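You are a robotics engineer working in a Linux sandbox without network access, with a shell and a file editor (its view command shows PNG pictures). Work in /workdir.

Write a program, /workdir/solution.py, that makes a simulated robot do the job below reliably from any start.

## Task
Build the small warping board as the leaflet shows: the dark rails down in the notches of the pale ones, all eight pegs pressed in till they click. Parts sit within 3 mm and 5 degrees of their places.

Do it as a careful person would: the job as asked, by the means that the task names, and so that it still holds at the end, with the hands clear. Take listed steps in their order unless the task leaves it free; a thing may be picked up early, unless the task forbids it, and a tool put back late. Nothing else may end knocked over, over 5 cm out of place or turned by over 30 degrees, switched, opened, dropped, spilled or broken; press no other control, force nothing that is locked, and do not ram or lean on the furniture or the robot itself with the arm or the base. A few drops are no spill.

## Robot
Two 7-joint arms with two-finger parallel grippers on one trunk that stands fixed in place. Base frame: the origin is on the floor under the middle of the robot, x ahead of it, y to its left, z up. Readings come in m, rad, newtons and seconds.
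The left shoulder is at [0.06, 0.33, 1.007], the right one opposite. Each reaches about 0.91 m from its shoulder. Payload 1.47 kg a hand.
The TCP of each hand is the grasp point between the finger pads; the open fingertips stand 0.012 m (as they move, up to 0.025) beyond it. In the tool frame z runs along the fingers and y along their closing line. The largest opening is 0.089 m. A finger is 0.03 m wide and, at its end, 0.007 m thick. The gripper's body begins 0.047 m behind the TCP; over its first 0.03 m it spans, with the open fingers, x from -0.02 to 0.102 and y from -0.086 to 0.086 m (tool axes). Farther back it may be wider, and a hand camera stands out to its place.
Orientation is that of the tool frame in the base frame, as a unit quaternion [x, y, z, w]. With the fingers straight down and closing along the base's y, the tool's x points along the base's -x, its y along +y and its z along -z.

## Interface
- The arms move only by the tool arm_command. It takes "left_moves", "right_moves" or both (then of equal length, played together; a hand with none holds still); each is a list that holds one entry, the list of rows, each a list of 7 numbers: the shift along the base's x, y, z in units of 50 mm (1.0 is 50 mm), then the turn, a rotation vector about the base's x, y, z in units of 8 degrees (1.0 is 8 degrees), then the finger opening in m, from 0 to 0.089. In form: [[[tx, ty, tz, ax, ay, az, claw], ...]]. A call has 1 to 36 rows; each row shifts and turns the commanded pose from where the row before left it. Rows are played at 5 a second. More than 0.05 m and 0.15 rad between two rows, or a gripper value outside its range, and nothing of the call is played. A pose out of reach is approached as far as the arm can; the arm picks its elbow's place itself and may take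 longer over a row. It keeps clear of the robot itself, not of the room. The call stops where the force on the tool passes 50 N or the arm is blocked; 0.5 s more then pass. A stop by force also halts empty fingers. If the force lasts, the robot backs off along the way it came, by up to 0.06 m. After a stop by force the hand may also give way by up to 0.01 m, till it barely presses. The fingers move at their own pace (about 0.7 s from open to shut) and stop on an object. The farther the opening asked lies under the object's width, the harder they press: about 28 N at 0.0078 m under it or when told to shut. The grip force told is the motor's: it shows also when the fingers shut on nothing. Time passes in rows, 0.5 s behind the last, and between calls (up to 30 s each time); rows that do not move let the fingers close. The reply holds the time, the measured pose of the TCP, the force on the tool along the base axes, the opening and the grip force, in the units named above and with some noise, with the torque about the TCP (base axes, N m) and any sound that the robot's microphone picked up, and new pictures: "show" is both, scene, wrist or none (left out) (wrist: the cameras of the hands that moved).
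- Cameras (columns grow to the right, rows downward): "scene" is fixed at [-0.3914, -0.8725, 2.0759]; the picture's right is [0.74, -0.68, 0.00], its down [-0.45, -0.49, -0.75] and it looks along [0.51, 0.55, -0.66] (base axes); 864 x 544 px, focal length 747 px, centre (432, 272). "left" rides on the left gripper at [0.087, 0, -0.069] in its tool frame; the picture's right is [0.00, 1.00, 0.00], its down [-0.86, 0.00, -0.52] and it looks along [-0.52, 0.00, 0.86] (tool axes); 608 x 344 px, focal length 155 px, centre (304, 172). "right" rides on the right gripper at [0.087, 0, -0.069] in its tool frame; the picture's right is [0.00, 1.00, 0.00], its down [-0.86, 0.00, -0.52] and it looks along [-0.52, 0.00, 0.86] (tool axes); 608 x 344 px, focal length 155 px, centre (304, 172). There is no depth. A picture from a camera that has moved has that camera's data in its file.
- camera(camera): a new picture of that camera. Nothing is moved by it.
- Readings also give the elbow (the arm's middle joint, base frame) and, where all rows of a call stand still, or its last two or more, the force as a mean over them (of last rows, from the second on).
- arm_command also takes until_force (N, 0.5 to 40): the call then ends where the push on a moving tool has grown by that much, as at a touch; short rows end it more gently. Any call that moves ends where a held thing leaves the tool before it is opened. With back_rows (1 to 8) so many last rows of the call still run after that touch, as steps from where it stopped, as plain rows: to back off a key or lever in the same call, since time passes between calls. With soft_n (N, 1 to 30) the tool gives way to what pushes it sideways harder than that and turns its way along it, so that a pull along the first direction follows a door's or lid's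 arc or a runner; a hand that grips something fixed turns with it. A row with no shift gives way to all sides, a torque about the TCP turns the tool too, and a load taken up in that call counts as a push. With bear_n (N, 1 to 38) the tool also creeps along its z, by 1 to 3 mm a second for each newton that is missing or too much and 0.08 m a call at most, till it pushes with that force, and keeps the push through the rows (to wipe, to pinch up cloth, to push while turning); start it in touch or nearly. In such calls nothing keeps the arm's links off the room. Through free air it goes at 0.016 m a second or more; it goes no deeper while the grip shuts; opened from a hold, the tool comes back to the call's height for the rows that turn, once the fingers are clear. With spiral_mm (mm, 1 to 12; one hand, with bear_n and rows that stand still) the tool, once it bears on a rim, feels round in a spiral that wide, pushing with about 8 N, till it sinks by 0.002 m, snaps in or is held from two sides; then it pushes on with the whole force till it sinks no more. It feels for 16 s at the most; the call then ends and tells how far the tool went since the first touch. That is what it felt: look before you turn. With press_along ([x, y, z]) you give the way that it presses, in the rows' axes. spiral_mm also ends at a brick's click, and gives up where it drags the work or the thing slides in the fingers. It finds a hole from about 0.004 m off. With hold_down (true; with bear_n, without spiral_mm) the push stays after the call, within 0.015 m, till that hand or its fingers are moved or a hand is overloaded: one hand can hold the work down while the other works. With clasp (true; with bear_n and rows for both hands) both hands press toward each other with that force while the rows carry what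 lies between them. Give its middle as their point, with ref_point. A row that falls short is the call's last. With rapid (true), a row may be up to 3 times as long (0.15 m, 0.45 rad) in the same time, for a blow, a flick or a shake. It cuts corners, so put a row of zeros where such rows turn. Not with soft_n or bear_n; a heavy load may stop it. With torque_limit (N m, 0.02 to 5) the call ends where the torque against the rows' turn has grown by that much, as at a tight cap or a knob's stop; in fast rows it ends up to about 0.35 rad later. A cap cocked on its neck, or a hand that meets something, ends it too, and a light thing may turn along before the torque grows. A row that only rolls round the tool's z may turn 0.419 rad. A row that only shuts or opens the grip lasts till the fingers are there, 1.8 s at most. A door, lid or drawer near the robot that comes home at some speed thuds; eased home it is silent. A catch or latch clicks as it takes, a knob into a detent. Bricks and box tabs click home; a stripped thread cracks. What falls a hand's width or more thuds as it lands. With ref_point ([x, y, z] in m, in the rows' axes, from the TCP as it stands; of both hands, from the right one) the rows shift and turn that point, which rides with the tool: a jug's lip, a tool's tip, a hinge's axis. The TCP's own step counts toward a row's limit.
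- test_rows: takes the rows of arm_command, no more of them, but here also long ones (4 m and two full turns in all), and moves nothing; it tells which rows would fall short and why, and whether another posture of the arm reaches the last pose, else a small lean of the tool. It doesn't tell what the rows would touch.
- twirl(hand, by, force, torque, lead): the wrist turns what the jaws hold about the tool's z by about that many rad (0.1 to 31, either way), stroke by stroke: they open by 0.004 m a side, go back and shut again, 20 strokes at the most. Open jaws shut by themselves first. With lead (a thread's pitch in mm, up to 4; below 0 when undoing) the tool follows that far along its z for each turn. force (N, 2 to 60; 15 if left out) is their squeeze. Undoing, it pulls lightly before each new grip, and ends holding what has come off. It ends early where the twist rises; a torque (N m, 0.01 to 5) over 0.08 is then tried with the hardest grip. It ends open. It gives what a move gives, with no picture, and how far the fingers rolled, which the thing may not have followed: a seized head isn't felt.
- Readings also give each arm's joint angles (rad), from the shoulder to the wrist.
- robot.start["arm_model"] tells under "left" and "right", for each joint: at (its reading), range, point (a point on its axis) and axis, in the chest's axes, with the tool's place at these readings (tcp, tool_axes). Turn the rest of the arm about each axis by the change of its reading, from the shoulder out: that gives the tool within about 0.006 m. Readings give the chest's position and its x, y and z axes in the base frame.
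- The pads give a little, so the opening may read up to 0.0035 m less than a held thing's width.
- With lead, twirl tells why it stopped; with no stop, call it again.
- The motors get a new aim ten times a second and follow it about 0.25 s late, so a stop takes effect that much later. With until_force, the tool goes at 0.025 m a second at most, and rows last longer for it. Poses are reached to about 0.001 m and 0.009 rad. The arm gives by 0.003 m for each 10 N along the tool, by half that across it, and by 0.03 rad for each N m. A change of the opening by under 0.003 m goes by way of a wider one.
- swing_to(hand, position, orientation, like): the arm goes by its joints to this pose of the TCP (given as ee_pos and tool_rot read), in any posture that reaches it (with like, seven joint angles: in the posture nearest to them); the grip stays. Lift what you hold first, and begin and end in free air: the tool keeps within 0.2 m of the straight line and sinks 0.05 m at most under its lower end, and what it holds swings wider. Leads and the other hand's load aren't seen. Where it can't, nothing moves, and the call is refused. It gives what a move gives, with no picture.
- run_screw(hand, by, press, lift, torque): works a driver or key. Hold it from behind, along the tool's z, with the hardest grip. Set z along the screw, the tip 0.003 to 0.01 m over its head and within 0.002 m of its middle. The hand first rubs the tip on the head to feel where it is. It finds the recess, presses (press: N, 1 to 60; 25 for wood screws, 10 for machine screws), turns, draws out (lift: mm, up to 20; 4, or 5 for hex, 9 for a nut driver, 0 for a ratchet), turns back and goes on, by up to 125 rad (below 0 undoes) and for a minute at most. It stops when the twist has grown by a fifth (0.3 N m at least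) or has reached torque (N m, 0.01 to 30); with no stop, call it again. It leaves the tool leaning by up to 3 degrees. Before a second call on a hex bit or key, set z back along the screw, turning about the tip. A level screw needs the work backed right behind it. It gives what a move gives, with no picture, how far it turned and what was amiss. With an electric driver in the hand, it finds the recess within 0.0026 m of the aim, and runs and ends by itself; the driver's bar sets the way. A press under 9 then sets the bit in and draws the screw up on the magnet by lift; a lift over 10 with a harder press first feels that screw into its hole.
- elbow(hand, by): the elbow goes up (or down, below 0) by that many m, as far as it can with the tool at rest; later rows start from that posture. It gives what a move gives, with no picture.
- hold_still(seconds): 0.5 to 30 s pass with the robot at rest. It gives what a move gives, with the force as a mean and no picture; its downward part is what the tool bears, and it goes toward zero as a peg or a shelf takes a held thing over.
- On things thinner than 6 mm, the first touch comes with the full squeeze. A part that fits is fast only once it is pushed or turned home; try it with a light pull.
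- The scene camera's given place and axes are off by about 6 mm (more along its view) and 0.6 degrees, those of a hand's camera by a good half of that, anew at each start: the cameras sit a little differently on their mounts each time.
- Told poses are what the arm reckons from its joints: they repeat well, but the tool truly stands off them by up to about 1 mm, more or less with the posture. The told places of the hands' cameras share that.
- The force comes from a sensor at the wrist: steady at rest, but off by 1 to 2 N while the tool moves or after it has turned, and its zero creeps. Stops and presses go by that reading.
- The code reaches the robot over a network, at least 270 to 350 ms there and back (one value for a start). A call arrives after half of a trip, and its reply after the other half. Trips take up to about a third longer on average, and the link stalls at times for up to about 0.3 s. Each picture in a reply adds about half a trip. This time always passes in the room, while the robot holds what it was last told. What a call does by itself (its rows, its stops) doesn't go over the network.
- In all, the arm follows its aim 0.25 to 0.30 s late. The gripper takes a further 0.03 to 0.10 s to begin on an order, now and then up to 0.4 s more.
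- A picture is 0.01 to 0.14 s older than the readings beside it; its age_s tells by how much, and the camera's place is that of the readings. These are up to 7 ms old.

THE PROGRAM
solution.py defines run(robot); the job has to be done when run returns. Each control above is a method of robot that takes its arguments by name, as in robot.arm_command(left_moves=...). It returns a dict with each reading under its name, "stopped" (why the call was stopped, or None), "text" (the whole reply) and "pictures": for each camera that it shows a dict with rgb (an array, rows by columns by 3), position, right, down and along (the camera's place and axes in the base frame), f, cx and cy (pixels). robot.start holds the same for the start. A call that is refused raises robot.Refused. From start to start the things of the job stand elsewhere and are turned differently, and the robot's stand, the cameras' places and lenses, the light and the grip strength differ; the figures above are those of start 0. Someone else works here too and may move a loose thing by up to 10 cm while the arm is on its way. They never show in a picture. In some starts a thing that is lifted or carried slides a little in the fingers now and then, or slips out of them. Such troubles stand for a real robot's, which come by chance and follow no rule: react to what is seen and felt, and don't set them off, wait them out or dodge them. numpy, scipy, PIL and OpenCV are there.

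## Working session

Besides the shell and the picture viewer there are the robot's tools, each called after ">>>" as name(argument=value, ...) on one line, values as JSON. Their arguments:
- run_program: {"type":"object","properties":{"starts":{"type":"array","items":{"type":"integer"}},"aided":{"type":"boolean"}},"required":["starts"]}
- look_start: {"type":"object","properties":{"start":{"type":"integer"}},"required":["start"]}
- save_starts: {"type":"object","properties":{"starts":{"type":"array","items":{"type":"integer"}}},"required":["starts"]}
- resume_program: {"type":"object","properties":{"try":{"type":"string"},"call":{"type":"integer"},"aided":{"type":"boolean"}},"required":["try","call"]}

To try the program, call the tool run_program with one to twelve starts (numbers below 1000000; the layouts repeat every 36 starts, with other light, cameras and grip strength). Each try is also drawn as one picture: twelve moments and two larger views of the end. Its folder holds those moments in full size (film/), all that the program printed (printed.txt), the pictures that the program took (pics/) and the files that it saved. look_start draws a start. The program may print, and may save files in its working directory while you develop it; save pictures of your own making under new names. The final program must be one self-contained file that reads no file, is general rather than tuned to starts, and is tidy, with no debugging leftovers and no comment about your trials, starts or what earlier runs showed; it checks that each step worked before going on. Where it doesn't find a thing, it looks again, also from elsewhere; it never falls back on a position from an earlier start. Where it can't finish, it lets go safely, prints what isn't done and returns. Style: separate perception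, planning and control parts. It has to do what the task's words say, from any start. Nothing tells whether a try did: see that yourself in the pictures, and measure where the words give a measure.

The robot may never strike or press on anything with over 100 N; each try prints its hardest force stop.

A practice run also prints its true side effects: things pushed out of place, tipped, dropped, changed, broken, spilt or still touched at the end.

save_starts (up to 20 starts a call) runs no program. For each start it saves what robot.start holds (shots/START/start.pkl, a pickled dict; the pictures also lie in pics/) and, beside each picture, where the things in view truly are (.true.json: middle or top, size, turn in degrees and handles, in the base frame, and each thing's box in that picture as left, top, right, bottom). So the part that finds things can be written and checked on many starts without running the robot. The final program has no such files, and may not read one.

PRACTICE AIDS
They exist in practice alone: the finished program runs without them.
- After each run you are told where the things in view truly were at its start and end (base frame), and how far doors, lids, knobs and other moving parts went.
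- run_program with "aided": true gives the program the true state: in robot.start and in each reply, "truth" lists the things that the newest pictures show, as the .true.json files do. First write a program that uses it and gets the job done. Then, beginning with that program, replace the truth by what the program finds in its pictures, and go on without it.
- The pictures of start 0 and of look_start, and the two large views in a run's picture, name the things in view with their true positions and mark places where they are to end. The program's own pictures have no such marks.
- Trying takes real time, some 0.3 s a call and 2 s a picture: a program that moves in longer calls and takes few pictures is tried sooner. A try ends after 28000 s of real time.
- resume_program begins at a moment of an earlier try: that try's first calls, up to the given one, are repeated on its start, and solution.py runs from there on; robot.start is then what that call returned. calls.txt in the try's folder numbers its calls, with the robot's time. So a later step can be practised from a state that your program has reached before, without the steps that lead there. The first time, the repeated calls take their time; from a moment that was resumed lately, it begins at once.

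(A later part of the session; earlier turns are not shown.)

```bash
cd /workdir/dev && cat build.sh && wc -l src/* && ./build.sh final && wc ../solution.py && cat src/00_head* src/10_geometry*
```

```text
#!/bin/bash
# concatenates the sources; "dbg" appends the recorder
cd /workdir/dev
cat src/[0-8]*.py > sol.py
if [ "$1" == "dbg" ]; then cat sol.py src/90_debug.py > ../solution.py; elif [ "$1" == "final" ]; then cp sol.py ../solution.py; fi
    14 src/00_head.py
   174 src/10_geometry.py
   356 src/20_vision.py
   263 src/30_bench.py
   541 src/40_plan.py
   160 src/50_control.py
   392 src/60_job.py
    86 src/90_debug.py
  1986 total
 1900 10576 93642 ../solution.py
"""Builds the small warping board: two pale rails, two dark rails, eight pegs.

The file has five parts: geometry, perception, planning, control, and the job
that ties them together. Lengths are in metres and angles in radians.
"""
import contextlib
import itertools
from collections import namedtuple

import cv2
import numpy as np
from scipy.optimize import linear_sum_assignment
from scipy.spatial.transform import Rotation

# =============================================================================
# Geometry: poses and the shapes of the kit
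# =============================================================================

UP = np.array([0.0, 0.0, 1.0])
DEG = np.pi / 180
SIDE = {"left": 1, "right": -1}
WIDEST_OPENING = 0.089

NAMES = {"pale": "pale rail", "dark": "dark rail", "peg": "peg", "stand": "peg stand"}
RAIL_WIDTH, RAIL_HEIGHT, NOTCH_WIDTH, HOLE_RADIUS = 0.036, 0.020, 0.0368, 0.0057
RAIL_LENGTH = {"pale": 0.300, "dark": 0.216}
NOTCH_AT = {"pale": 0.114, "dark": 0.072}
INNER_HOLE_AT = 0.038
PEG_LENGTH, PEG_RADIUS, TENON_LENGTH, TENON_RADIUS = 0.093, 0.0085, 0.018, 0.0053
STAND_SIZE = np.array([0.200, 0.100, 0.025])
STAND_SOCKETS = [(x, y) for x in (-0.075, -0.025, 0.025, 0.075) for y in (-0.03, 0.03)]

# A peg's frame lies at its tip, with z toward its head: (radius, from z, to z).
PEG_CYLINDERS = [(TENON_RADIUS, 0.0025, TENON_LENGTH), (PEG_RADIUS, TENON_LENGTH, PEG_LENGTH)]


def unit(v):
    return v / np.maximum(np.linalg.norm(v, axis=-1, keepdims=True), 1e-12)


def heading(angle):
    return np.array([np.cos(angle), np.sin(angle), 0.0])


def bearing(v):
    return float(np.arctan2(v[1], v[0]))


def wrap(angle, period=2 * np.pi):
    return (angle + period / 2) % period - period / 2


def rotation(vector):
    return Rotation.from_rotvec(vector).as_matrix()


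def rotation_vector(matrix):
    return Rotation.from_matrix(matrix).as_rotvec()


def ramp(x, zero_at, one_at):
    return np.clip((x - zero_at) / (one_at - zero_at), 0, 1)


def box_distance(points, boxes):
    """The least distance between any point and any box (two opposite corners); below zero inside."""
    excess = np.abs(points[:, None] - boxes.mean(1)) - np.abs(boxes[:, 1] - boxes[:, 0]) / 2
    distances = np.linalg.norm(np.maximum(excess, 0), axis=-1) + np.minimum(excess.max(-1), 0)
    return distances.min(initial=1.0)


class Pose:
    """A place p and axes R (as columns). Poses are never changed in place."""

    def __init__(self, p=(0, 0, 0), R=None):
        self.p = np.array(p, float)
        self.R = np.eye(3) if R is None else np.array(R, float)

    @staticmethod
    def level(p, yaw):
        c, s = np.cos(yaw), np.sin(yaw)
        return Pose(p, [[c, -s, 0], [s, c, 0], [0, 0, 1]])

    @property
    def yaw(self):
        return bearing(self.R[:, 0])

    def __call__(self, points):
        return np.asarray(points, float) @ self.R.T + self.p

    def local(self, points):
        return (np.asarray(points, float) - self.p) @ self.R

    def __matmul__(self, other):
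        axes = self.R @ other.R
        return Pose(self(other.p), 1.5 * axes - 0.5 * axes @ axes.T @ axes)  # keeps the axes square

    def inverse(self):
        return Pose(-self.R.T @ self.p, self.R.T)

    def shifted(self, shift):
        return Pose(self.p + shift, self.R)

    def raised(self, by):
        return self.shifted(by * UP)

    def at_height(self, z):
        return self.raised(z - self.p[2])

    def turned(self, vector, about=None):
        about = self.p if about is None else about
        turn = rotation(vector)
        return Pose(about + turn @ (self.p - about), turn @ self.R)

    def toward(self, other, share):
        turn = rotation_vector(other.R @ self.R.T)
        return self.turned(share * turn).shifted(share * (other.p - self.p))


def tool_pose(p, yaw, lean=0.0):
    """A hand that points down, with its camera toward yaw and its fingers leaning that way."""
    x = np.cos(lean) * heading(yaw) + np.sin(lean) * UP
    z = np.sin(lean) * heading(yaw) - np.cos(lean) * UP
    return Pose(p, np.stack([x, heading(yaw - np.pi / 2), z], 1))


def rail_outline(kind):
    """Corners (x, z) of a rail's side; pale notches open upward, dark ones downward."""
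    end, top = RAIL_LENGTH[kind] / 2, RAIL_HEIGHT / 2
    inner, outer = NOTCH_AT[kind] - NOTCH_WIDTH / 2, NOTCH_AT[kind] + NOTCH_WIDTH / 2
    half = [(end, -top), (end, top), (outer, top), (outer, 0), (inner, 0), (inner, top)]
    corners = np.array(half + [(-x, z) for x, z in reversed(half)])
    return corners * (1, 1 if kind == "pale" else -1)


def rail_boxes(kind):
    """The rail as boxes, each given by two opposite corners."""
    (end, back), (_, face), (outer, _), _, (inner, _) = rail_outline(kind)[:5]
    spans = [(-end, end, back), (-end, -outer, face), (-inner, inner, face), (outer, end, face)]
    return np.array([[(a, -RAIL_WIDTH / 2, 0), (b, RAIL_WIDTH / 2, z)] for a, b, z in spans])


def rail_holes(kind):
    """Middles of the holes' upper rims."""
    top = RAIL_HEIGHT / 2
    holes = [(NOTCH_AT[kind], top)] if kind == "dark" else [(NOTCH_AT[kind], 0), (INNER_HOLE_AT, top)]
    return np.array([(sign * x, 0, z) for x, z in holes for sign in (-1, 1)])


BOXES = {"pale": rail_boxes("pale"), "dark": rail_boxes("dark"),
         "stand": np.array([[-STAND_SIZE / 2, STAND_SIZE / 2]])}
BOUNDS = {kind: np.array([boxes.min((0, 1)), boxes.max((0, 1))]) for kind, boxes in BOXES.items()}
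BOUNDS["peg"] = np.array([(-PEG_RADIUS, -PEG_RADIUS, 0), (PEG_RADIUS, PEG_RADIUS, PEG_LENGTH)])

# Every body seen as a lying bar: a frame at its middle, with x along it (toward a peg's tip) and z up.
BAR = {kind: Pose() for kind in BOXES}
BAR["peg"] = Pose(PEG_LENGTH / 2 * UP, [[0, 0, 1], [0, 1, 0], [-1, 0, 0]])
BAR_SIZE = {kind: np.abs(np.ptp(BOUNDS[kind], axis=0) @ BAR[kind].R) for kind in BAR}


class Body:
    """A rail ("pale", "dark"), the "stand", or a "peg", which may stand in one of those."""

    def __init__(self, kind, pose, holder=None):
        self.kind, self.pose, self.holder = kind, pose, holder

    def corners(self):
        return self.pose(list(itertools.product(*BOUNDS[self.kind].T)))

    @property
    def bar(self):
        return self.pose @ BAR[self.kind]


def lying_pose(kind, point, yaw, support_z):
    """The pose of a body that lies level on a support, with its middle over the point."""
    return Pose.level((*point[:2], support_z + BAR_SIZE[kind][2] / 2), yaw) @ BAR[kind].inverse()


class Hole(namedtuple("Hole", "holder x y")):
    """A place for a peg in a rail or in the stand."""

    @property
    def seat(self):
        """Where the tip of a peg is when it is home."""
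        return self.holder.pose((self.x, self.y, BOUNDS[self.holder.kind][1, 2] - TENON_LENGTH))
```

```bash
cd /workdir/dev && cat src/20_vision*
```

```text
# =============================================================================
# Perception: colours, fitting the shapes to pictures, and finding things
# =============================================================================

WOOD_HUES = {"dark": (0.25, 0.475), "peg": (0.475, 0.625), "pale": (0.60, 1.10)}
GAMMA = 2.2
WRIST_FROM_ROW = 0.80  # share of a hand picture's height below which the wrist hides the room


Calibration = namedtuple("Calibration", "mount zoom shift", defaults=(Pose(), 1.0, np.zeros(2)))


class View:
    """A hand camera's picture, balanced so that the table is white."""

    def __init__(self, hand, picture, tool, calibration, table_z):
        axes = np.stack([picture["right"], picture["down"], picture["along"]], 1)
        self.hand = hand
        self.told_camera = Pose(picture["position"], Rotation.from_matrix(axes).as_matrix())
        self.told_tool = self.tool = tool
        self.told_focal, self.told_centre = picture["f"], np.array([picture["cx"], picture["cy"]]) - 0.5
        self.camera = self.told_camera @ calibration.mount
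        self.focal, self.centre = self.told_focal * calibration.zoom, self.told_centre + calibration.shift
        self.image = np.asarray(picture["rgb"], np.float32)
        self.image = self.image / self._table_colour(table_z)
        self.looks_like = self._classify()

    def calibration(self):
        """How the camera differs from its told data, as far as fits have found out."""
        told_mount = self.told_tool.inverse() @ self.told_camera
        return Calibration((self.tool @ told_mount).inverse() @ self.camera,
                           self.focal / self.told_focal, self.centre - self.told_centre)

    def _table_colour(self, table_z):
        x, y = np.meshgrid(*(np.linspace(-0.2, 0.2, 40) + c for c in self.tool.p[:2]))
        pixels, seen = self.project(np.stack([x, y, np.full_like(x, table_z)], -1))
        colours = self.sample(self.image, pixels)[seen] if seen.sum() > 100 else self.image.reshape(-1, 3)
        return np.median(colours[colours[:, 2] >= np.percentile(colours[:, 2], 65)], 0)

    def _classify(self):
        red, green, blue = np.moveaxis(cv2.GaussianBlur(self.image, (0, 0), 0.6), 2, 0)
        chroma = red - blue
        saturation = chroma / (red + 0.05)
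        hue = (green - blue) / np.maximum(chroma, 0.02)
        wood = ramp(saturation, 0.12, 0.32) * ramp(chroma, 0.09, 0.17)
        maps = {kind: wood * ramp(hue, low - 0.025, low + 0.025) * ramp(hue, high + 0.025, high - 0.025)
                for kind, (low, high) in WOOD_HUES.items()}
        maps["stand"] = ramp(saturation, 0.08, 0.0) * ramp(green, 0.78, 0.62) * ramp(green, 0.12, 0.2)
        maps["table"] = ramp(np.abs(saturation), 0.2, 0.1) * ramp(green, 0.65, 0.8)
        maps["black"] = ramp(red, 0.30, 0.22) * ramp(chroma, 0.09, 0.05)
        maps["wood"] = ramp(saturation, 0.06, 0.34) * ramp(chroma, 0.04, 0.14)
        return {name: values.astype(np.float32) for name, values in maps.items()}

    def project(self, points):
        """Pixels of the points, and whether they lie in the usable part of the picture."""
        local = self.camera.local(points)
        pixels = self.centre + self.focal * local[..., :2] / np.maximum(local[..., 2:], 0.01)
        rows, columns = self.image.shape[:2]
        inside = (pixels > 2).all(-1) & (pixels < (columns - 3, rows * WRIST_FROM_ROW)).all(-1)
        return pixels, inside & (local[..., 2] > 0.02)

    def rays(self, pixels):
        flat = (pixels - self.centre) / self.focal
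        return unit(np.concatenate([flat, np.ones_like(flat[..., :1])], -1) @ self.camera.R.T)

    @staticmethod
    def sample(image, pixels):
        """Values at a two-dimensional array of pixels."""
        return cv2.remap(image, pixels.astype(np.float32), None, cv2.INTER_LINEAR,
                         borderMode=cv2.BORDER_REPLICATE)


def ray_depths(body, origin, rays):
    """How far each ray goes before it meets the body (inf if it misses)."""
    start, rays = body.pose.local(origin), rays @ body.pose.R + 1e-12
    if body.kind != "peg":
        cuts = (BOXES[body.kind][:, :, None, :] - start) / rays
        enter, leave = cuts.min(1).max(-1), cuts.max(1).min(-1)
    else:
        radius, low, high = np.array(PEG_CYLINDERS).T[:, :, None]
        a, b = (rays[:, :2] ** 2).sum(1), rays[:, :2] @ start[:2]
        root = np.sqrt(np.maximum(b ** 2 - a * (start[:2] @ start[:2] - radius ** 2), 0))
        caps = np.sort([(low - start[2]) / rays[:, 2], (high - start[2]) / rays[:, 2]], 0)
        enter, leave = np.maximum((-b - root) / a, caps[0]), np.minimum((-b + root) / a, caps[1])
    return np.where((enter < leave) & (enter > 0), enter, np.inf).min(0)


def trace(view, pixels, scene):
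    """For each pixel the depth and the index of the nearest body of the scene (-1: none)."""
    rays = view.rays(pixels.reshape(-1, 2))
    depths = np.array([ray_depths(body, view.camera.p, rays) for body in scene])
    nearest = np.where(np.isfinite(depths.min(0)), depths.argmin(0), -1)
    return depths.min(0).reshape(pixels.shape[:-1]), nearest.reshape(pixels.shape[:-1])


def line_samples(a, b, spacing=0.004):
    """Rows of (point, tangent) along an edge, leaving out its ends."""
    a, b = np.array(a, float), np.array(b, float)
    length = np.linalg.norm(b - a)
    shares = np.linspace(0.003 / length, 1 - 0.003 / length, max(2, int(length / spacing)))
    return np.hstack([a + np.outer(shares, b - a), np.tile(unit(b - a), (len(shares), 1))])


def circle_samples(centre, radius, count=20):
    outward = np.array([heading(a) for a in np.arange(count) * 2 * np.pi / count])
    return np.hstack([np.array(centre) + radius * outward, np.cross(UP, outward)])


def prism_samples(outline, width):
    edges = [line_samples((x, -width / 2, z), (x, width / 2, z), 0.003) for x, z in outline]
    for (x0, z0), (x1, z1) in zip(outline, np.roll(outline, 1, 0)):
        edges += [line_samples((x0, y, z0), (x1, y, z1)) for y in (-width / 2, width / 2)]
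    return np.vstack(edges)


EDGES = {kind: prism_samples(rail_outline(kind), RAIL_WIDTH) for kind in RAIL_LENGTH}
EDGES["stand"] = prism_samples(np.array([(-1, -1), (1, -1), (1, 1), (-1, 1)]) * STAND_SIZE[::2] / 2,
                               STAND_SIZE[1])
RIMS = {kind: np.vstack([circle_samples(hole, HOLE_RADIUS) for hole in rail_holes(kind)])
        for kind in RAIL_LENGTH}


def peg_edges(eye):
    """A peg's rims, and its outline as seen from a point in its own frame."""
    edges = []
    for radius, low, high in PEG_CYLINDERS:
        edges += [circle_samples(z * UP, radius, 28) for z in (low, high)]
        spread = np.arccos(min(radius / max(np.linalg.norm(eye[:2]), 1e-6), 1))
        for side in (radius * heading(bearing(eye) + sign * spread) for sign in (-1, 1)):
            edges.append(line_samples(side + low * UP, side + high * UP))
    return np.vstack(edges)


Edges = namedtuple("Edges", "points pixels normals is_rim crosswise on_wood")


def visible_edges(view, body, scene):
    """The points of a body's outline and hole rims that should stand out, with outward normals."""
    edges = peg_edges(body.pose.local(view.camera.p)) if body.kind == "peg" else EDGES[body.kind]
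    samples = np.vstack([edges, RIMS.get(body.kind, np.empty((0, 6)))])
    is_rim = np.arange(len(samples)) >= len(edges)
    points = body.pose(samples[:, :3])
    pixels, usable = view.project(points)
    tangents = unit(view.project(body.pose(samples[:, :3] + 1e-4 * samples[:, 3:]))[0] - pixels)
    usable &= np.abs((view.rays(pixels) @ body.pose.R * samples[:, 3:]).sum(1)) < 0.96
    normals = tangents[:, ::-1] * (1, -1)
    steps = np.array([-2.5, -0.15, 0, 0.15, 2.5])
    depths, owners = trace(view, pixels[:, None] + steps[:, None] * normals[:, None], scene)
    distances = np.linalg.norm(points - view.camera.p, axis=1)
    alike = np.array([other.kind == body.kind for other in scene] + [False])[owners]
    hidden = (depths < distances[:, None] - 0.001) & (owners != scene.index(body))
    usable &= ~hidden.any(1) & (depths[:, 2] > distances - 0.001)
    forward = alike[:, :2].all(1) & ~alike[:, 3:].any(1)
    backward = alike[:, 3:].all(1) & ~alike[:, :2].any(1)
    normals[backward & ~is_rim] *= -1
    usable &= np.where(is_rim, view.focal * HOLE_RADIUS / distances > 2.5, forward | backward)
    crosswise = np.abs(samples[:, 5 if body.kind == "peg" else 3]) < 0.7
    on_wood = np.array([other.kind not in (body.kind, "stand") for other in scene] + [False])[owners].any(1)
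    return Edges(*(values[usable] for values in (points, pixels, normals, is_rim, crosswise, on_wood)))


def find_edges(view, kind, edges, span):
    """How many pixels along its normal each edge truly lies; whether it shows; whether fingers hide it."""
    steps = np.arange(-span - 3, span + 3.25, 0.5)
    across = edges.pixels[:, None] + steps[:, None] * edges.normals[:, None]
    colour = view.sample(view.image, across)
    chroma = colour[..., 0] - colour[..., 2]
    likeness = np.select([edges.is_rim[:, None], edges.on_wood[:, None] | (kind == "stand")],
                         [chroma / np.maximum(chroma.max(1, keepdims=True), 0.15),
                          view.sample(view.looks_like[kind], across)],
                         view.sample(view.looks_like["wood"], across))
    drop = cv2.filter2D(likeness, -1, np.array([[1, 1, 1, 1, 0, -1, -1, -1, -1]]) / 4)
    best = 6 + (drop * (1 - 0.3 * (steps / span) ** 2))[:, 6:-6].argmax(1)
    rows, window = np.arange(len(best))[:, None], best[:, None] + np.arange(-5, 6)
    near = colour[rows, window] ** GAMMA
    contrast = near[:, :2].mean(1) - near[:, -2:].mean(1)
    slope = np.maximum(np.einsum("nsc,nc->ns", near[:, :-2] - near[:, 2:], contrast), 0)
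    weight = np.maximum(slope - 0.4 * slope.max(1, keepdims=True), 0) + 1e-9
    offsets = (weight * steps[window[:, 1:-1]]).sum(1) / weight.sum(1)
    black = view.sample(view.looks_like["black"], across)[rows, window] > 0.5
    covered = np.where(edges.is_rim, black[:, 0], black.any(1))
    return offsets, (drop[rows[:, 0], best] > 0.3) & ~covered, covered


Matches = namedtuple("Matches", "view body points targets normals found crosswise")


def match_edges(view, body, scene, span):
    """Pairs points on the body (in its own frame) with the pixels where their edges show."""
    edges = visible_edges(view, body, scene)
    if len(edges.points) < 8:
        return None
    offsets, found, covered = find_edges(view, body.kind, edges, span)
    columns = (body.pose.local(edges.points), edges.pixels + offsets[:, None] * edges.normals,
               edges.normals, found, edges.crosswise)
    return Matches(view, body, *(values[~covered] for values in columns))


def misfits(matches):
    """The points, their distances in pixels from their edges, and those distances' gradients."""
    view, points = matches.view, matches.body.pose(matches.points)
    pixels = view.project(points)[0]
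    inward = -((pixels - view.centre) * matches.normals).sum(1, keepdims=True)
    gradients = np.hstack([view.focal * matches.normals, inward]) / view.camera.local(points)[:, 2:]
    return points, ((pixels - matches.targets) * matches.normals).sum(1), gradients @ view.camera.R.T


class Freedom:
    """A rigid motion that a fit may choose, with the likely size of its three shifts and turns.

    It moves bodies about a frame, or cameras about their own frames. A camera's
    hand goes along with it unless the freedom is that of its mount.
    """

    def __init__(self, spread, bodies=(), frame=None, views=(), mount=False):
        self.spread = np.array(spread, float)
        self.bodies, self.frame, self.views, self.mount = list(bodies), frame, list(views), mount
        self.used = np.zeros(6)

    def _effect(self, frame, points, gradients):
        moments = np.cross(points - frame.p, gradients)
        return np.hstack([gradients @ frame.R, moments @ frame.R]) * self.spread

    def jacobian(self, matches, points, gradients):
        result = np.zeros((len(points), 6))
        if matches.body in self.bodies:
            result += self._effect(self.frame, points, gradients)
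        if matches.view in self.views:
            result -= self._effect(matches.view.camera, points, gradients)
        return result

    def apply(self, step):
        self.used += step
        shift, turn = np.split(step * self.spread, 2)

        def moved(pose, frame):
            return pose.turned(frame.R @ turn, frame.p).shifted(frame.R @ shift)

        for body in self.bodies:
            body.pose = moved(body.pose, self.frame)
        if self.bodies:
            self.frame = self.frame.shifted(self.frame.R @ shift)
        for view in self.views:
            if not self.mount:
                view.tool = moved(view.tool, view.camera)
            view.camera = moved(view.camera, view.camera)


class LensFreedom(Freedom):
    """The freedom of a camera's focal length and picture centre."""

    def __init__(self, views):
        super().__init__([0.004, 0.3, 0.3, 0, 0, 0], views=views)

    def jacobian(self, matches, points, gradients):
        result = np.zeros((len(points), 6))
        if matches.view in self.views:
            result[:, 0] = ((matches.targets - matches.view.centre) * matches.normals).sum(1)
            result[:, 1:3] = matches.normals
        return result * self.spread

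    def apply(self, step):
        self.used += step
        for view in self.views:
            view.focal *= 1 + step[0] * self.spread[0]
            view.centre = view.centre + (step * self.spread)[1:3]


def sliding(bodies, shift=0.005, turn=0.05):
    """The freedom of things that lie on the table and move as one with the first."""
    return Freedom([shift, shift, 0, 0, 0, turn], bodies, Pose(bodies[0].bar.p))


def tumbling(body):
    """The freedom of a thing that may lie in any way."""
    return Freedom([0.01, 0.01, 0.005, 0.05 * (body.kind != "peg"), 0.08, 0.15], [body], body.bar)


def arm_play(view, held=()):
    """The freedom of a hand to stand slightly off the pose that its arm tells."""
    return Freedom([0.0004] * 3 + [0.001] * 3, held, view.camera, [view])


class Agreement:
    """How well a body's edges lie on those in the pictures."""

    def __init__(self, matched, tolerance):
        nothing = [np.zeros(0, bool)]
        good = np.concatenate([m.found & (np.abs(misfits(m)[1]) < tolerance) for m in matched] + nothing)
        crosswise = np.concatenate([m.crosswise for m in matched] + nothing)
        self.expected, self.count = len(good), int(good.sum())
        self.share = self.count / max(self.expected, 1)
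        if crosswise.sum() >= 10:  # only ends and holes show a shift along the body's length
            self.share = min(self.share, 1.3 * good[crosswise].mean())


def fit(views, bodies, scene, freedoms, spans=(6, 3, 2)):
    """Uses the freedoms to lay the bodies' edges on those in the views; gives each one's agreement."""
    for span in spans:
        matched = [m for view in views for body in bodies if (m := match_edges(view, body, scene, span))]
        for tolerance in (span / 2, span / 3, span / 5) if freedoms else ():
            normal = np.eye(6 * len(freedoms))
            pull = np.concatenate([freedom.used for freedom in freedoms])
            for matches in matched:
                points, errors, gradients = misfits(matches)
                jacobian = np.hstack([f.jacobian(matches, points, gradients) for f in freedoms])
                weighted = jacobian.T * 3 * matches.found / (1 + (errors / tolerance) ** 2)
                normal += weighted @ jacobian
                pull += weighted @ errors
            for freedom, step in zip(freedoms, -np.linalg.solve(normal, pull).reshape(-1, 6)):
                freedom.apply(step)
    return {body: Agreement([m for m in matched if m.body is body], 0.4 * span) for body in bodies}


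class TopMap:
    """A grid over the space before the robot, for laying pictures out as if seen from above."""

    CELL = 0.0025
    X, Y = np.meshgrid(np.arange(0.35, 1.15, CELL), np.arange(-0.8, 0.8, CELL), indexing="ij")

    @classmethod
    def layer(cls, views, name, z):
        """How much each cell at height z looks like `name` in the views that show it."""
        points = np.stack([cls.X, cls.Y, np.full_like(cls.X, z)], -1)
        least, total, count = np.ones_like(cls.X), np.zeros_like(cls.X), np.zeros_like(cls.X)
        for view in views:
            pixels, seen = view.project(points)
            values = view.sample(view.looks_like[name], pixels)
            least = np.where(seen, np.minimum(least, values), least)
            total += seen * values
            count += seen
        return ((count > 0) * (least + total / np.maximum(count, 1)) / 2).astype(np.float32)

    @classmethod
    def bars(cls, layer, length, width, count, step=5 * DEG):
        """The best (score, x, y, yaw) of bars of that size which stand out in a layer."""
        reach = int((np.hypot(length, width) / 2 + 0.02) / cls.CELL)
        x, y = np.mgrid[-reach:reach + 1, -reach:reach + 1] * cls.CELL

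        def inside(x, y, yaw, margin):
            c, s = np.cos(yaw), np.sin(yaw)
            return (np.abs(c * x + s * y) < length / 2 + margin) & (np.abs(c * y - s * x) < width / 2 + margin)

        yaws, scores = np.arange(0, np.pi, step), []
        for yaw in yaws:
            bar, border = inside(x, y, yaw, 0), inside(x, y, yaw, 0.014) & ~inside(x, y, yaw, 0.002)
            scores.append(cv2.filter2D(layer, -1, bar / bar.sum() - 0.5 * border / border.sum(),
                                       borderType=cv2.BORDER_CONSTANT))
        score, best_yaw, found = np.max(scores, 0), yaws[np.argmax(scores, 0)], []
        for _ in range(count):
            cell = np.unravel_index(score.argmax(), score.shape)
            found.append((float(score[cell]), cls.X[cell], cls.Y[cell], best_yaw[cell]))
            score[inside(cls.X - cls.X[cell], cls.Y - cls.Y[cell], best_yaw[cell], 0.005)] = -1
        return found
```

```bash
cd /workdir/dev && cat src/30_bench* src/50_control*
```

```text
Load = namedtuple("Load", "hand body pose origin")  # pose: in the tool's frame; origin: the body as it lay
Area = namedtuple("Area", "pose half_size")  # a rectangle on the table
CONFIRMED = 0.5  # share of a body's edges that have to agree with a picture
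PAD_MIDDLE = np.array([0, 0, 0.006])


class Bench:
    """What is known of the table and the things on it."""

    def __init__(self):
        self.calibration = {hand: Calibration() for hand in SIDE}
        self.table_z = 0.75
        self.table_limits = None
        self.leaflet = None
        self.rails = [Body(kind, Pose()) for kind in ("pale", "pale", "dark", "dark")]
        self.stand = Body("stand", Pose())
        self.sockets = [Hole(self.stand, x, y) for x, y in STAND_SOCKETS]
        self.holes = [Hole(rail, sign * (NOTCH_AT["dark"] if rail.kind == "dark" else INNER_HOLE_AT), 0)
                      for rail in reversed(self.rails) for sign in (-1, 1)]
        self.pegs = [Body("peg", Pose(socket.seat), self.stand) for socket in self.sockets]
        self.frame = []  # the rails that are joined to each other
        self.fastened = []  # the pegs that have clicked
        self.lost = []  # the things whose places are not known
        self.load = None

    @property
    def bodies(self):
        return [body for body in self.rails + [self.stand] + self.pegs if body not in self.lost]

    @property
    def resting(self):
        return [body for body in self.bodies if not (self.load and self.load.body is body)]

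    @property
    def rail_z(self):
        return self.table_z + RAIL_HEIGHT / 2

    def of_kind(self, kind):
        return [rail for rail in self.rails if rail.kind == kind]

    def with_pegs(self, body):
        return [body] + [peg for peg in self.pegs if peg.holder is body]

    def peg_in(self, hole):
        return next((peg for peg in self.with_pegs(hole.holder)[1:]
                     if np.linalg.norm(peg.pose.p - hole.seat) < 0.015), None)

    def group_of(self, body):
        """The things that move together with the body; the first one bears the others."""
        root = body.holder or body
        return [part for member in (self.frame if root in self.frame else [root]) for part in self.with_pegs(member)]

    def groups(self, bodies):
        return [group for body in bodies if (group := self.group_of(body))[0] is body]

    def lies_flat(self, body):
        """Whether the body lies level on the table itself."""
        height = body.bar.p[2] - BAR_SIZE[body.kind][2] / 2 - self.table_z
        return np.linalg.norm(body.bar.R[:, 2] - UP) < 1e-4 and abs(height) < 1e-5

    def lose(self, body):
        self.lost += [part for part in self.group_of(body) if part not in self.lost]

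    def relocate(self, body, pose):
        motion = pose @ body.pose.inverse()
        for part in self.group_of(body):
            part.pose = motion @ part.pose

    def level_off(self, body, tolerance):
        """Takes a body to lie flat on the table if both its ends are that near to doing so."""
        length, _, height = BAR_SIZE[body.kind]
        ends = body.bar([(-length / 3, 0, 0), (length / 3, 0, 0)])
        if ends[:, 2].max() < self.table_z + height / 2 + tolerance:
            self.relocate(body, lying_pose(body.kind, body.bar.p, body.bar.yaw, self.table_z))

    def view(self, hand, picture, tool):
        return View(hand, picture, tool, self.calibration[hand], self.table_z)

    # ---- first acquaintance -------------------------------------------------

    def discover(self, views):
        """Finds the table and the rails roughly; tells whether all four were there."""
        def overlap(z):
            layers = np.array([[TopMap.layer([view], kind, z) for kind in RAIL_LENGTH] for view in views])
            layers = layers[:, :, TopMap.X[:, 0] > views[0].camera.p[0]]
            return layers.min(0).sum() / max(layers.max(0).sum(), 1)

        self.table_z = max(np.arange(0.70, 0.83, 0.005), key=overlap) - 0.013
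        self.lost = self.rails + self.with_pegs(self.stand)
        choices = [views] + [[view] for view in views]
        if not all(any(self.search(chosen, rail, spans=(6, 5)) for chosen in choices) for rail in self.rails):
            return False
        self.table_z = float(np.median([rail.pose.p[2] for rail in self.rails])) - RAIL_HEIGHT / 2
        for rail in self.rails:
            self.level_off(rail, np.inf)
        fit(views, self.rails, self.rails, [sliding([rail]) for rail in self.rails], (7, 5))
        return True

    def calibrate(self, views):
        """Finds the cameras' errors and the table's height; tells whether all views agree."""
        everything = Freedom([0, 0, 0.01, 0, 0, 0], self.bodies, Pose())
        freedoms = [everything, *(sliding([rail]) for rail in self.rails), *map(arm_play, views)]
        for hand in SIDE:
            own = [view for view in views if view.hand == hand]
            freedoms += [Freedom([0.003] * 3 + [0.006] * 3, views=own, mount=True), LensFreedom(own)]
        fit(views, self.rails, self.bodies, freedoms, (9, 4, 2, 2))
        self.table_z = self.rails[0].pose.p[2] - RAIL_HEIGHT / 2
        self.calibration.update({view.hand: view.calibration() for view in views})
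        checks = [fit([view], self.rails, self.bodies, [], (2,)).values() for view in views]
        return all(sum(a.count for a in check) > 0.6 * sum(a.expected for a in check) for check in checks)

    def measure_surroundings(self, views):
        """Finds the usable part of the table, and the leaflet by its print."""
        corners = np.vstack([body.corners() for body in self.bodies])
        low, high = corners.min(0), corners.max(0)
        xs, ys = TopMap.X[:, 0], TopMap.Y[0]
        known = [self._hidden_cells(view) for view in views]
        top = np.all([(TopMap.layer([view], "table", self.table_z) > 0.3) | hidden
                      for view, hidden in zip(views, known)], 0)
        off_table = top[:, (ys > low[1]) & (ys < high[1])].mean(1) < 0.6
        near = xs[off_table & (xs < low[0] + 0.03)].max(initial=xs[0])
        off_table = top[(xs > near + 0.01) & (xs < near + 0.08)].mean(0) < 0.5
        right = ys[off_table & (ys < low[1] + 0.03)].max(initial=low[1] - 0.1)
        self.table_limits = np.array([(near, right), (max(high[0], near + 0.35), high[1] + 0.02)])

        view, hidden = max(zip(views, known), key=lambda pair: pair[0].camera.p[1])
        printed = (TopMap.layer([view], "wood", self.table_z) > 0.7) & ~hidden
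        printed &= (TopMap.X > near + 0.15) & (TopMap.Y > right + 0.05) & (TopMap.Y < high[1] + 0.15)
        printed = cv2.morphologyEx(printed.astype(np.uint8), cv2.MORPH_OPEN, np.ones((3, 3))) > 0
        if printed.any():
            front = TopMap.X[printed].min()
            span = TopMap.Y[printed & (TopMap.X < front + 0.08)]
            self.leaflet = Area(Pose((front + 0.065, (span.min() + span.max()) / 2, self.table_z)),
                                np.array([0.1, np.ptp(span) / 2 + 0.03]))

    def _hidden_cells(self, view):
        """The cells of the table that the view does not show, or only beside or behind known things."""
        covered = np.zeros(view.image.shape[:2], np.uint8)
        for body in self.bodies:
            cv2.fillConvexPoly(covered, cv2.convexHull(view.project(body.corners())[0].astype(np.int32)), 1)
        pixels, seen = view.project(np.stack([TopMap.X, TopMap.Y, np.full_like(TopMap.X, self.table_z)], -1))
        return ~seen | (view.sample(cv2.dilate(covered, np.ones((7, 7))), pixels) > 0)

    # ---- keeping track ------------------------------------------------------

    def track(self, views):
        """Refines the poses of the things in the views; gives those seen, and those plainly not in place."""
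        before = {body: body.pose for body in self.resting}
        groups = self.groups(self.resting)
        freedoms = [sliding(group) if self.lies_flat(group[0]) else tumbling(group[0]) for group in groups]
        play = 0.00005 if len(self.frame) == 4 else 0.0005
        freedoms += [sliding(self.with_pegs(rail), play, 10 * play) for rail in self.frame]
        carrier = next((view for view in views if self.load and self.load.hand == view.hand), None)
        freedoms += [arm_play(view, [self.load.body] if view is carrier else []) for view in views]
        if carrier:
            self._search_load(carrier)
            freedoms.append(self._play_in_fingers(carrier))
        agreement = fit(views, self.bodies, self.bodies, freedoms)
        agrees = {body: result.share > CONFIRMED and result.count > (10 if body.kind == "peg" else 30)
                  for body, result in agreement.items()}
        seen = []
        for group in groups:
            distance = min(np.linalg.norm(body.bar.p - views[0].camera.p) for body in group)
            if any(agrees[body] for body in group) and (len(views) > 1 or distance < 0.3):
                self.level_off(group[0], 0.004)
                seen += group
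            else:
                for body in group:
                    body.pose = before[body]
        if carrier and agrees[self.load.body]:
            self.load = self.load._replace(pose=carrier.tool.inverse() @ self.load.body.pose)
            seen.append(self.load.body)
        gone = [body for body in self.resting if body.holder is None and agreement[body].expected > 80
                and max(agreement[part].share for part in self.with_pegs(body)) < 0.25]
        return seen, gone

    def _grip_frame(self, view):
        """A frame on the held body's axis between the pads, with x along it and y along the closing line."""
        bar = self.load.body.bar
        across = unit(np.cross(bar.R[:, 0], view.tool.R[:, 1]))
        return Pose(bar(bar.local(view.tool(PAD_MIDDLE)) * (1, 0, 0)),
                    np.stack([bar.R[:, 0], np.cross(across, bar.R[:, 0]), across], 1))

    def _play_in_fingers(self, view):
        along, across, tip = (0.0004, 0.0002, 0.015) if self.load.body.kind == "peg" else (0.002, 0.003, 0.05)
        return Freedom([along, 0.0003, across, 0.003, tip, 0.003], [self.load.body], self._grip_frame(view))

    def _search_load(self, view):
        """Puts the held body where it fits the view best, in case it slid in the fingers.

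        A peg is seen nearly end on: its tilt shows, but not how far it stands out.
        """
        body, best = self.load.body, (-np.inf, None)
        expected = body.pose = view.tool @ self.load.pose
        grip = self._grip_frame(view)
        shifts = ([0], [0]) if body.kind == "peg" else (range(-3, 4), range(3))
        for slide in sorted(itertools.product(*shifts, range(-2, 3)), key=np.linalg.norm):
            body.pose = expected.turned(0.12 * slide[2] * grip.R[:, 1], grip.p)
            body.pose = body.pose.shifted(0.007 * slide[0] * grip.R[:, 0] - 0.006 * slide[1] * UP)
            result = fit([view], [body], self.bodies, [self._play_in_fingers(view)], (9, 4, 2))[body]
            score = result.count * result.share * (1 - 0.07 * np.linalg.norm(slide))
            if score > best[0]:
                best = (score, body.pose)
                if result.share > 0.65 and result.count > 10:
                    break
        body.pose = best[1]

    # ---- finding things again -----------------------------------------------

    def search(self, views, body, spans=(6, 3, 2)):
        """Looks all over the views for a lost body and what goes with it; tells whether it was found."""
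        group, old = self.group_of(body), body.pose
        scene, best = self.bodies + group, (0, old, None)
        for guess, holder in self._guesses(views, body):
            self.relocate(body, guess)
            if holder:
                freedom = Freedom([0, 0, 0.002, 0.03, 0.03, 0], group, guess.raised(TENON_LENGTH / 2))
            else:
                fit(views, group, scene, [sliding(group, 0.02, 0.1)], (8, 4))
                freedom = sliding(group) if len(group) > 1 or body is self.stand else tumbling(body)
            results = fit(views, group, scene, [freedom], spans).values()
            count = sum(result.count for result in results)
            share = sum(r.share * r.expected for r in results) / max(sum(r.expected for r in results), 1)
            plausible = count > 30 and (holder or self._can_lie(body)) if body.kind == "peg" else count > 60
            if plausible and share > CONFIRMED and count * share > best[0]:
                best = (count * share, body.pose, holder)
        self.relocate(body, best[1])
        body.holder = best[2]
        if best[0]:
            self.lost = [part for part in self.lost if part not in group]
        return best[0] > 0

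    def _can_lie(self, peg):
        """Whether a loose peg is clear of the table and the other things, and is not one of the leaflet's."""
        axis = peg.pose(np.outer(np.linspace(TENON_LENGTH, PEG_LENGTH - 0.005, 8), UP))
        if self.leaflet and (np.abs(self.leaflet.pose.local(peg.bar.p)[:2]) < self.leaflet.half_size).all():
            return False
        return axis[:, 2].min() > self.table_z + 0.003 and all(
            box_distance(other.pose.local(axis), BOUNDS[other.kind][None]) > 0.002 for other in self.resting)

    def _guesses(self, views, body):
        """(pose, holder) wherever the colours suggest that the body may be."""
        kind, (length, width, height) = body.kind, BAR_SIZE[body.kind]
        guesses = []
        for support in self.table_z + np.array([0, 0.011, 0.022] if kind == "peg" else [0]):
            layer = TopMap.layer(views, kind, support + height * {"peg": 0.5, "stand": 1}.get(kind, 0.75))
            if kind == "stand":
                layer = np.minimum(layer + TopMap.layer(views, "peg", support + height), 1)
            for score, x, y, yaw in TopMap.bars(layer, length, width, 4):
                yaw = body.bar.yaw + wrap(yaw - body.bar.yaw, np.pi)
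                if score > 0.25:
                    guesses += [(lying_pose(kind, (x, y), yaw + turn, support), None)
                                for turn in ([0, np.pi] if kind == "peg" else [0])]
        twins = [other.bar for other in self.resting if other.kind == kind and other.holder is None]
        guesses = [(pose, None) for pose, _ in guesses
                   if not any(np.abs(twin.local((pose @ BAR[kind])([(-0.04, 0, 0), (0.04, 0, 0)]))[:, :2]
                                     / (length / 2 + 0.02, 0.012)).max() < 1 for twin in twins)]
        if kind == "peg":
            guesses += [(Pose(hole.seat), hole.holder) for hole in self.sockets + self.holes
                        if hole.holder not in self.lost and not self.peg_in(hole)]
        return guesses


# =============================================================================
# Control: moving one arm
# =============================================================================

FAST, STEADY, SLOW = 0.04, 0.025, 0.005  # metres per row
MAX_ROWS, ROW_SHIFT, ROW_TURN = 36, 0.05, 8 * DEG


class Setback(Exception):
    """A step did not go as planned; the job has to take stock before it goes on."""


class Arm:
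    """Moves one hand to poses and keeps its newest readings."""

    def __init__(self, robot, hand):
        self.robot, self.hand = robot, hand
        self.reply = robot.start
        self.error = Pose()
        self.opening = WIDEST_OPENING
        self.held_width = None
        self.clicked = False  # whether a click was heard since the fingers last shut
        self._aim = self.told

    @property
    def told(self):
        turn = Rotation.from_quat(self.reply[f"{self.hand}_tool_rot"])
        return Pose(self.reply[f"{self.hand}_ee_pos"], turn.as_matrix())

    @property
    def pose(self):
        """The tool's pose, corrected by what the hand's camera last showed."""
        return Pose(self.told.p + self.error.p, self.error.R @ self.told.R)

    @property
    def gap(self):
        return self.reply[f"{self.hand}_finger_gap"]

    @property
    def joints(self):
        return self.reply[f"{self.hand}_joint angles"]

    @property
    def is_twisted(self):
        """Whether the upper arm or the forearm has rolled over, which brings joints near their limits."""
        return abs(self.joints[2]) > 1.5 or abs(self.joints[4]) > 2

    @property
    def was_cut_short(self):
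        return bool(self.reply["stopped"]) or "out of reach" in self.reply["text"]

    def correct(self, told, seen):
        self.error = Pose(seen.p - told.p, seen.R @ told.R.T)

    def _call(self, control, **arguments):
        try:
            self.reply = getattr(self.robot, control)(**arguments)
        except self.robot.Refused as refusal:
            self._aim = self.told
            raise Setback(f"the robot refused a move: {refusal}") from refusal
        self.clicked |= any(word in str(self.reply.get("heard")) for word in ("snap", "click"))
        if self.was_cut_short or control != "arm_command" or "bear_n" in arguments:
            self._aim = self.told
        if self.held_width and (self.gap < self.held_width - 0.005 or "left the tool" in str(self.reply["stopped"])):
            self.held_width = None
            raise Setback(f"a part slipped out of the {self.hand} hand")

    def _rest(self, count):
        return [[0.0] * 6 + [self.opening]] * count

    def _rows_to(self, goal, pace):
        goal = Pose(goal.p - self.error.p, self.error.R.T @ goal.R)
        shift, turn = goal.p - self._aim.p, rotation_vector(goal.R @ self._aim.R.T)
        count = int(max(np.linalg.norm(shift) / pace, np.linalg.norm(turn) / min(0.14, 5 * pace))) + 1
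        self._aim = goal
        row = np.concatenate([shift / ROW_SHIFT, turn / ROW_TURN]) / count
        return [row.tolist() + [self.opening]] * count

    def _play(self, rows, show="none", **options):
        """Plays rows, and tells why they were stopped, if they were."""
        for first in range(0, len(rows), MAX_ROWS):
            self._call("arm_command", **{f"{self.hand}_moves": [rows[first:first + MAX_ROWS]]}, **options,
                       show=show if first + MAX_ROWS >= len(rows) else "none")
            if self.was_cut_short:
                break
        return self.reply["stopped"]

    def move(self, *goals, pace=FAST, look=False):
        """Goes through free air along the goals, pausing at each corner; a near miss is made good."""
        for way in (goals, goals[-1:]):
            rows = [row for goal in way for row in self._rows_to(goal, pace) + self._rest(1)]
            stopped = self._play(rows + self._rest(2 * look), "wrist" if look else "none")
            if stopped:
                raise Setback(f"the {self.hand} arm was {stopped}")
            miss = goals[-1].inverse() @ self.pose
            if np.linalg.norm(miss.p) < 0.0025 and np.linalg.norm(rotation_vector(miss.R)) < 0.02:
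                self._aim = self._aim.toward(self.told, 0.3)
                return
            self._aim = self.told
            if np.linalg.norm(miss.p) > 0.015:
                break
        raise Setback(f"the {self.hand} arm does not reach its goal")

    def swing(self, goal, posture):
        """Goes to a goal high in the air by the joints, in the posture nearest to the given one."""
        self._call("swing_to", hand=self.hand, position=goal.p.tolist(),
                   orientation=Rotation.from_matrix(goal.R).as_quat().tolist(), like=list(posture))

    def raise_elbow(self):
        """Brings the elbow back over the arm if it has wandered out sideways, toward the room."""
        if abs(self.joints[2]) > 0.3:
            self._call("elbow", hand=self.hand, by=0.2)

    def settle(self, goal, points, tolerance, tries=5):
        """Comes down on the goal afresh until the points (tool frame) are that near their places."""
        for attempt in range(tries):
            miss = (self.pose(points) - goal(points))[:, :2]
            if np.linalg.norm(miss, axis=1).max() < tolerance * (1 + attempt / tries):
                return
            self.move(goal.shifted(0.002 * UP + 0.0007 * heading(2.4 * attempt)), goal)

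    def feel(self, goal, force):
        """Goes slowly toward the goal, and tells whether it met that much force on the way."""
        return bool(self._play(self._rows_to(goal, SLOW) + self._rest(1), until_force=force))

    def push(self, *goals, pace=SLOW):
        """Aims at goals beyond a contact, so that the arm's spring presses."""
        self._play([row for goal in goals for row in self._rows_to(goal, pace)] + self._rest(2))

    def probe(self, *goals):
        """Goes gently along the goals, and gives the upward force on the tool at rest there."""
        self._play([row for goal in goals for row in self._rows_to(goal, SLOW) + self._rest(1)] + self._rest(2))
        self._aim = self._aim.shifted((self.told.p - self._aim.p) * (0.5, 0.5, 0))
        return self.reply[f"{self.hand}_force"][2]

    def feel_round(self, millimetres):
        """Bears down and feels for a hole in a spiral that wide."""
        self._play(self._rest(8), bear_n=14, press_along=[0, 0, -1], spiral_mm=millimetres)

    def set_opening(self, opening):
        if opening != self.opening:
            self.opening, self.held_width = opening, None
            self._play(self._rest(1))

    def shut(self):
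        self.set_opening(0.0)
        self.clicked = False

    def grip(self, width):
        """Shuts the fingers, and tells whether they hold something that wide."""
        self.shut()
        self.held_width = width if abs(self.gap - width) < 0.004 else None
        return bool(self.held_width)

    def picture(self):
        if self.hand not in self.reply.get("pictures", {}):
            self._play(self._rest(2), show="wrist")
        return self.reply["pictures"].pop(self.hand)
```

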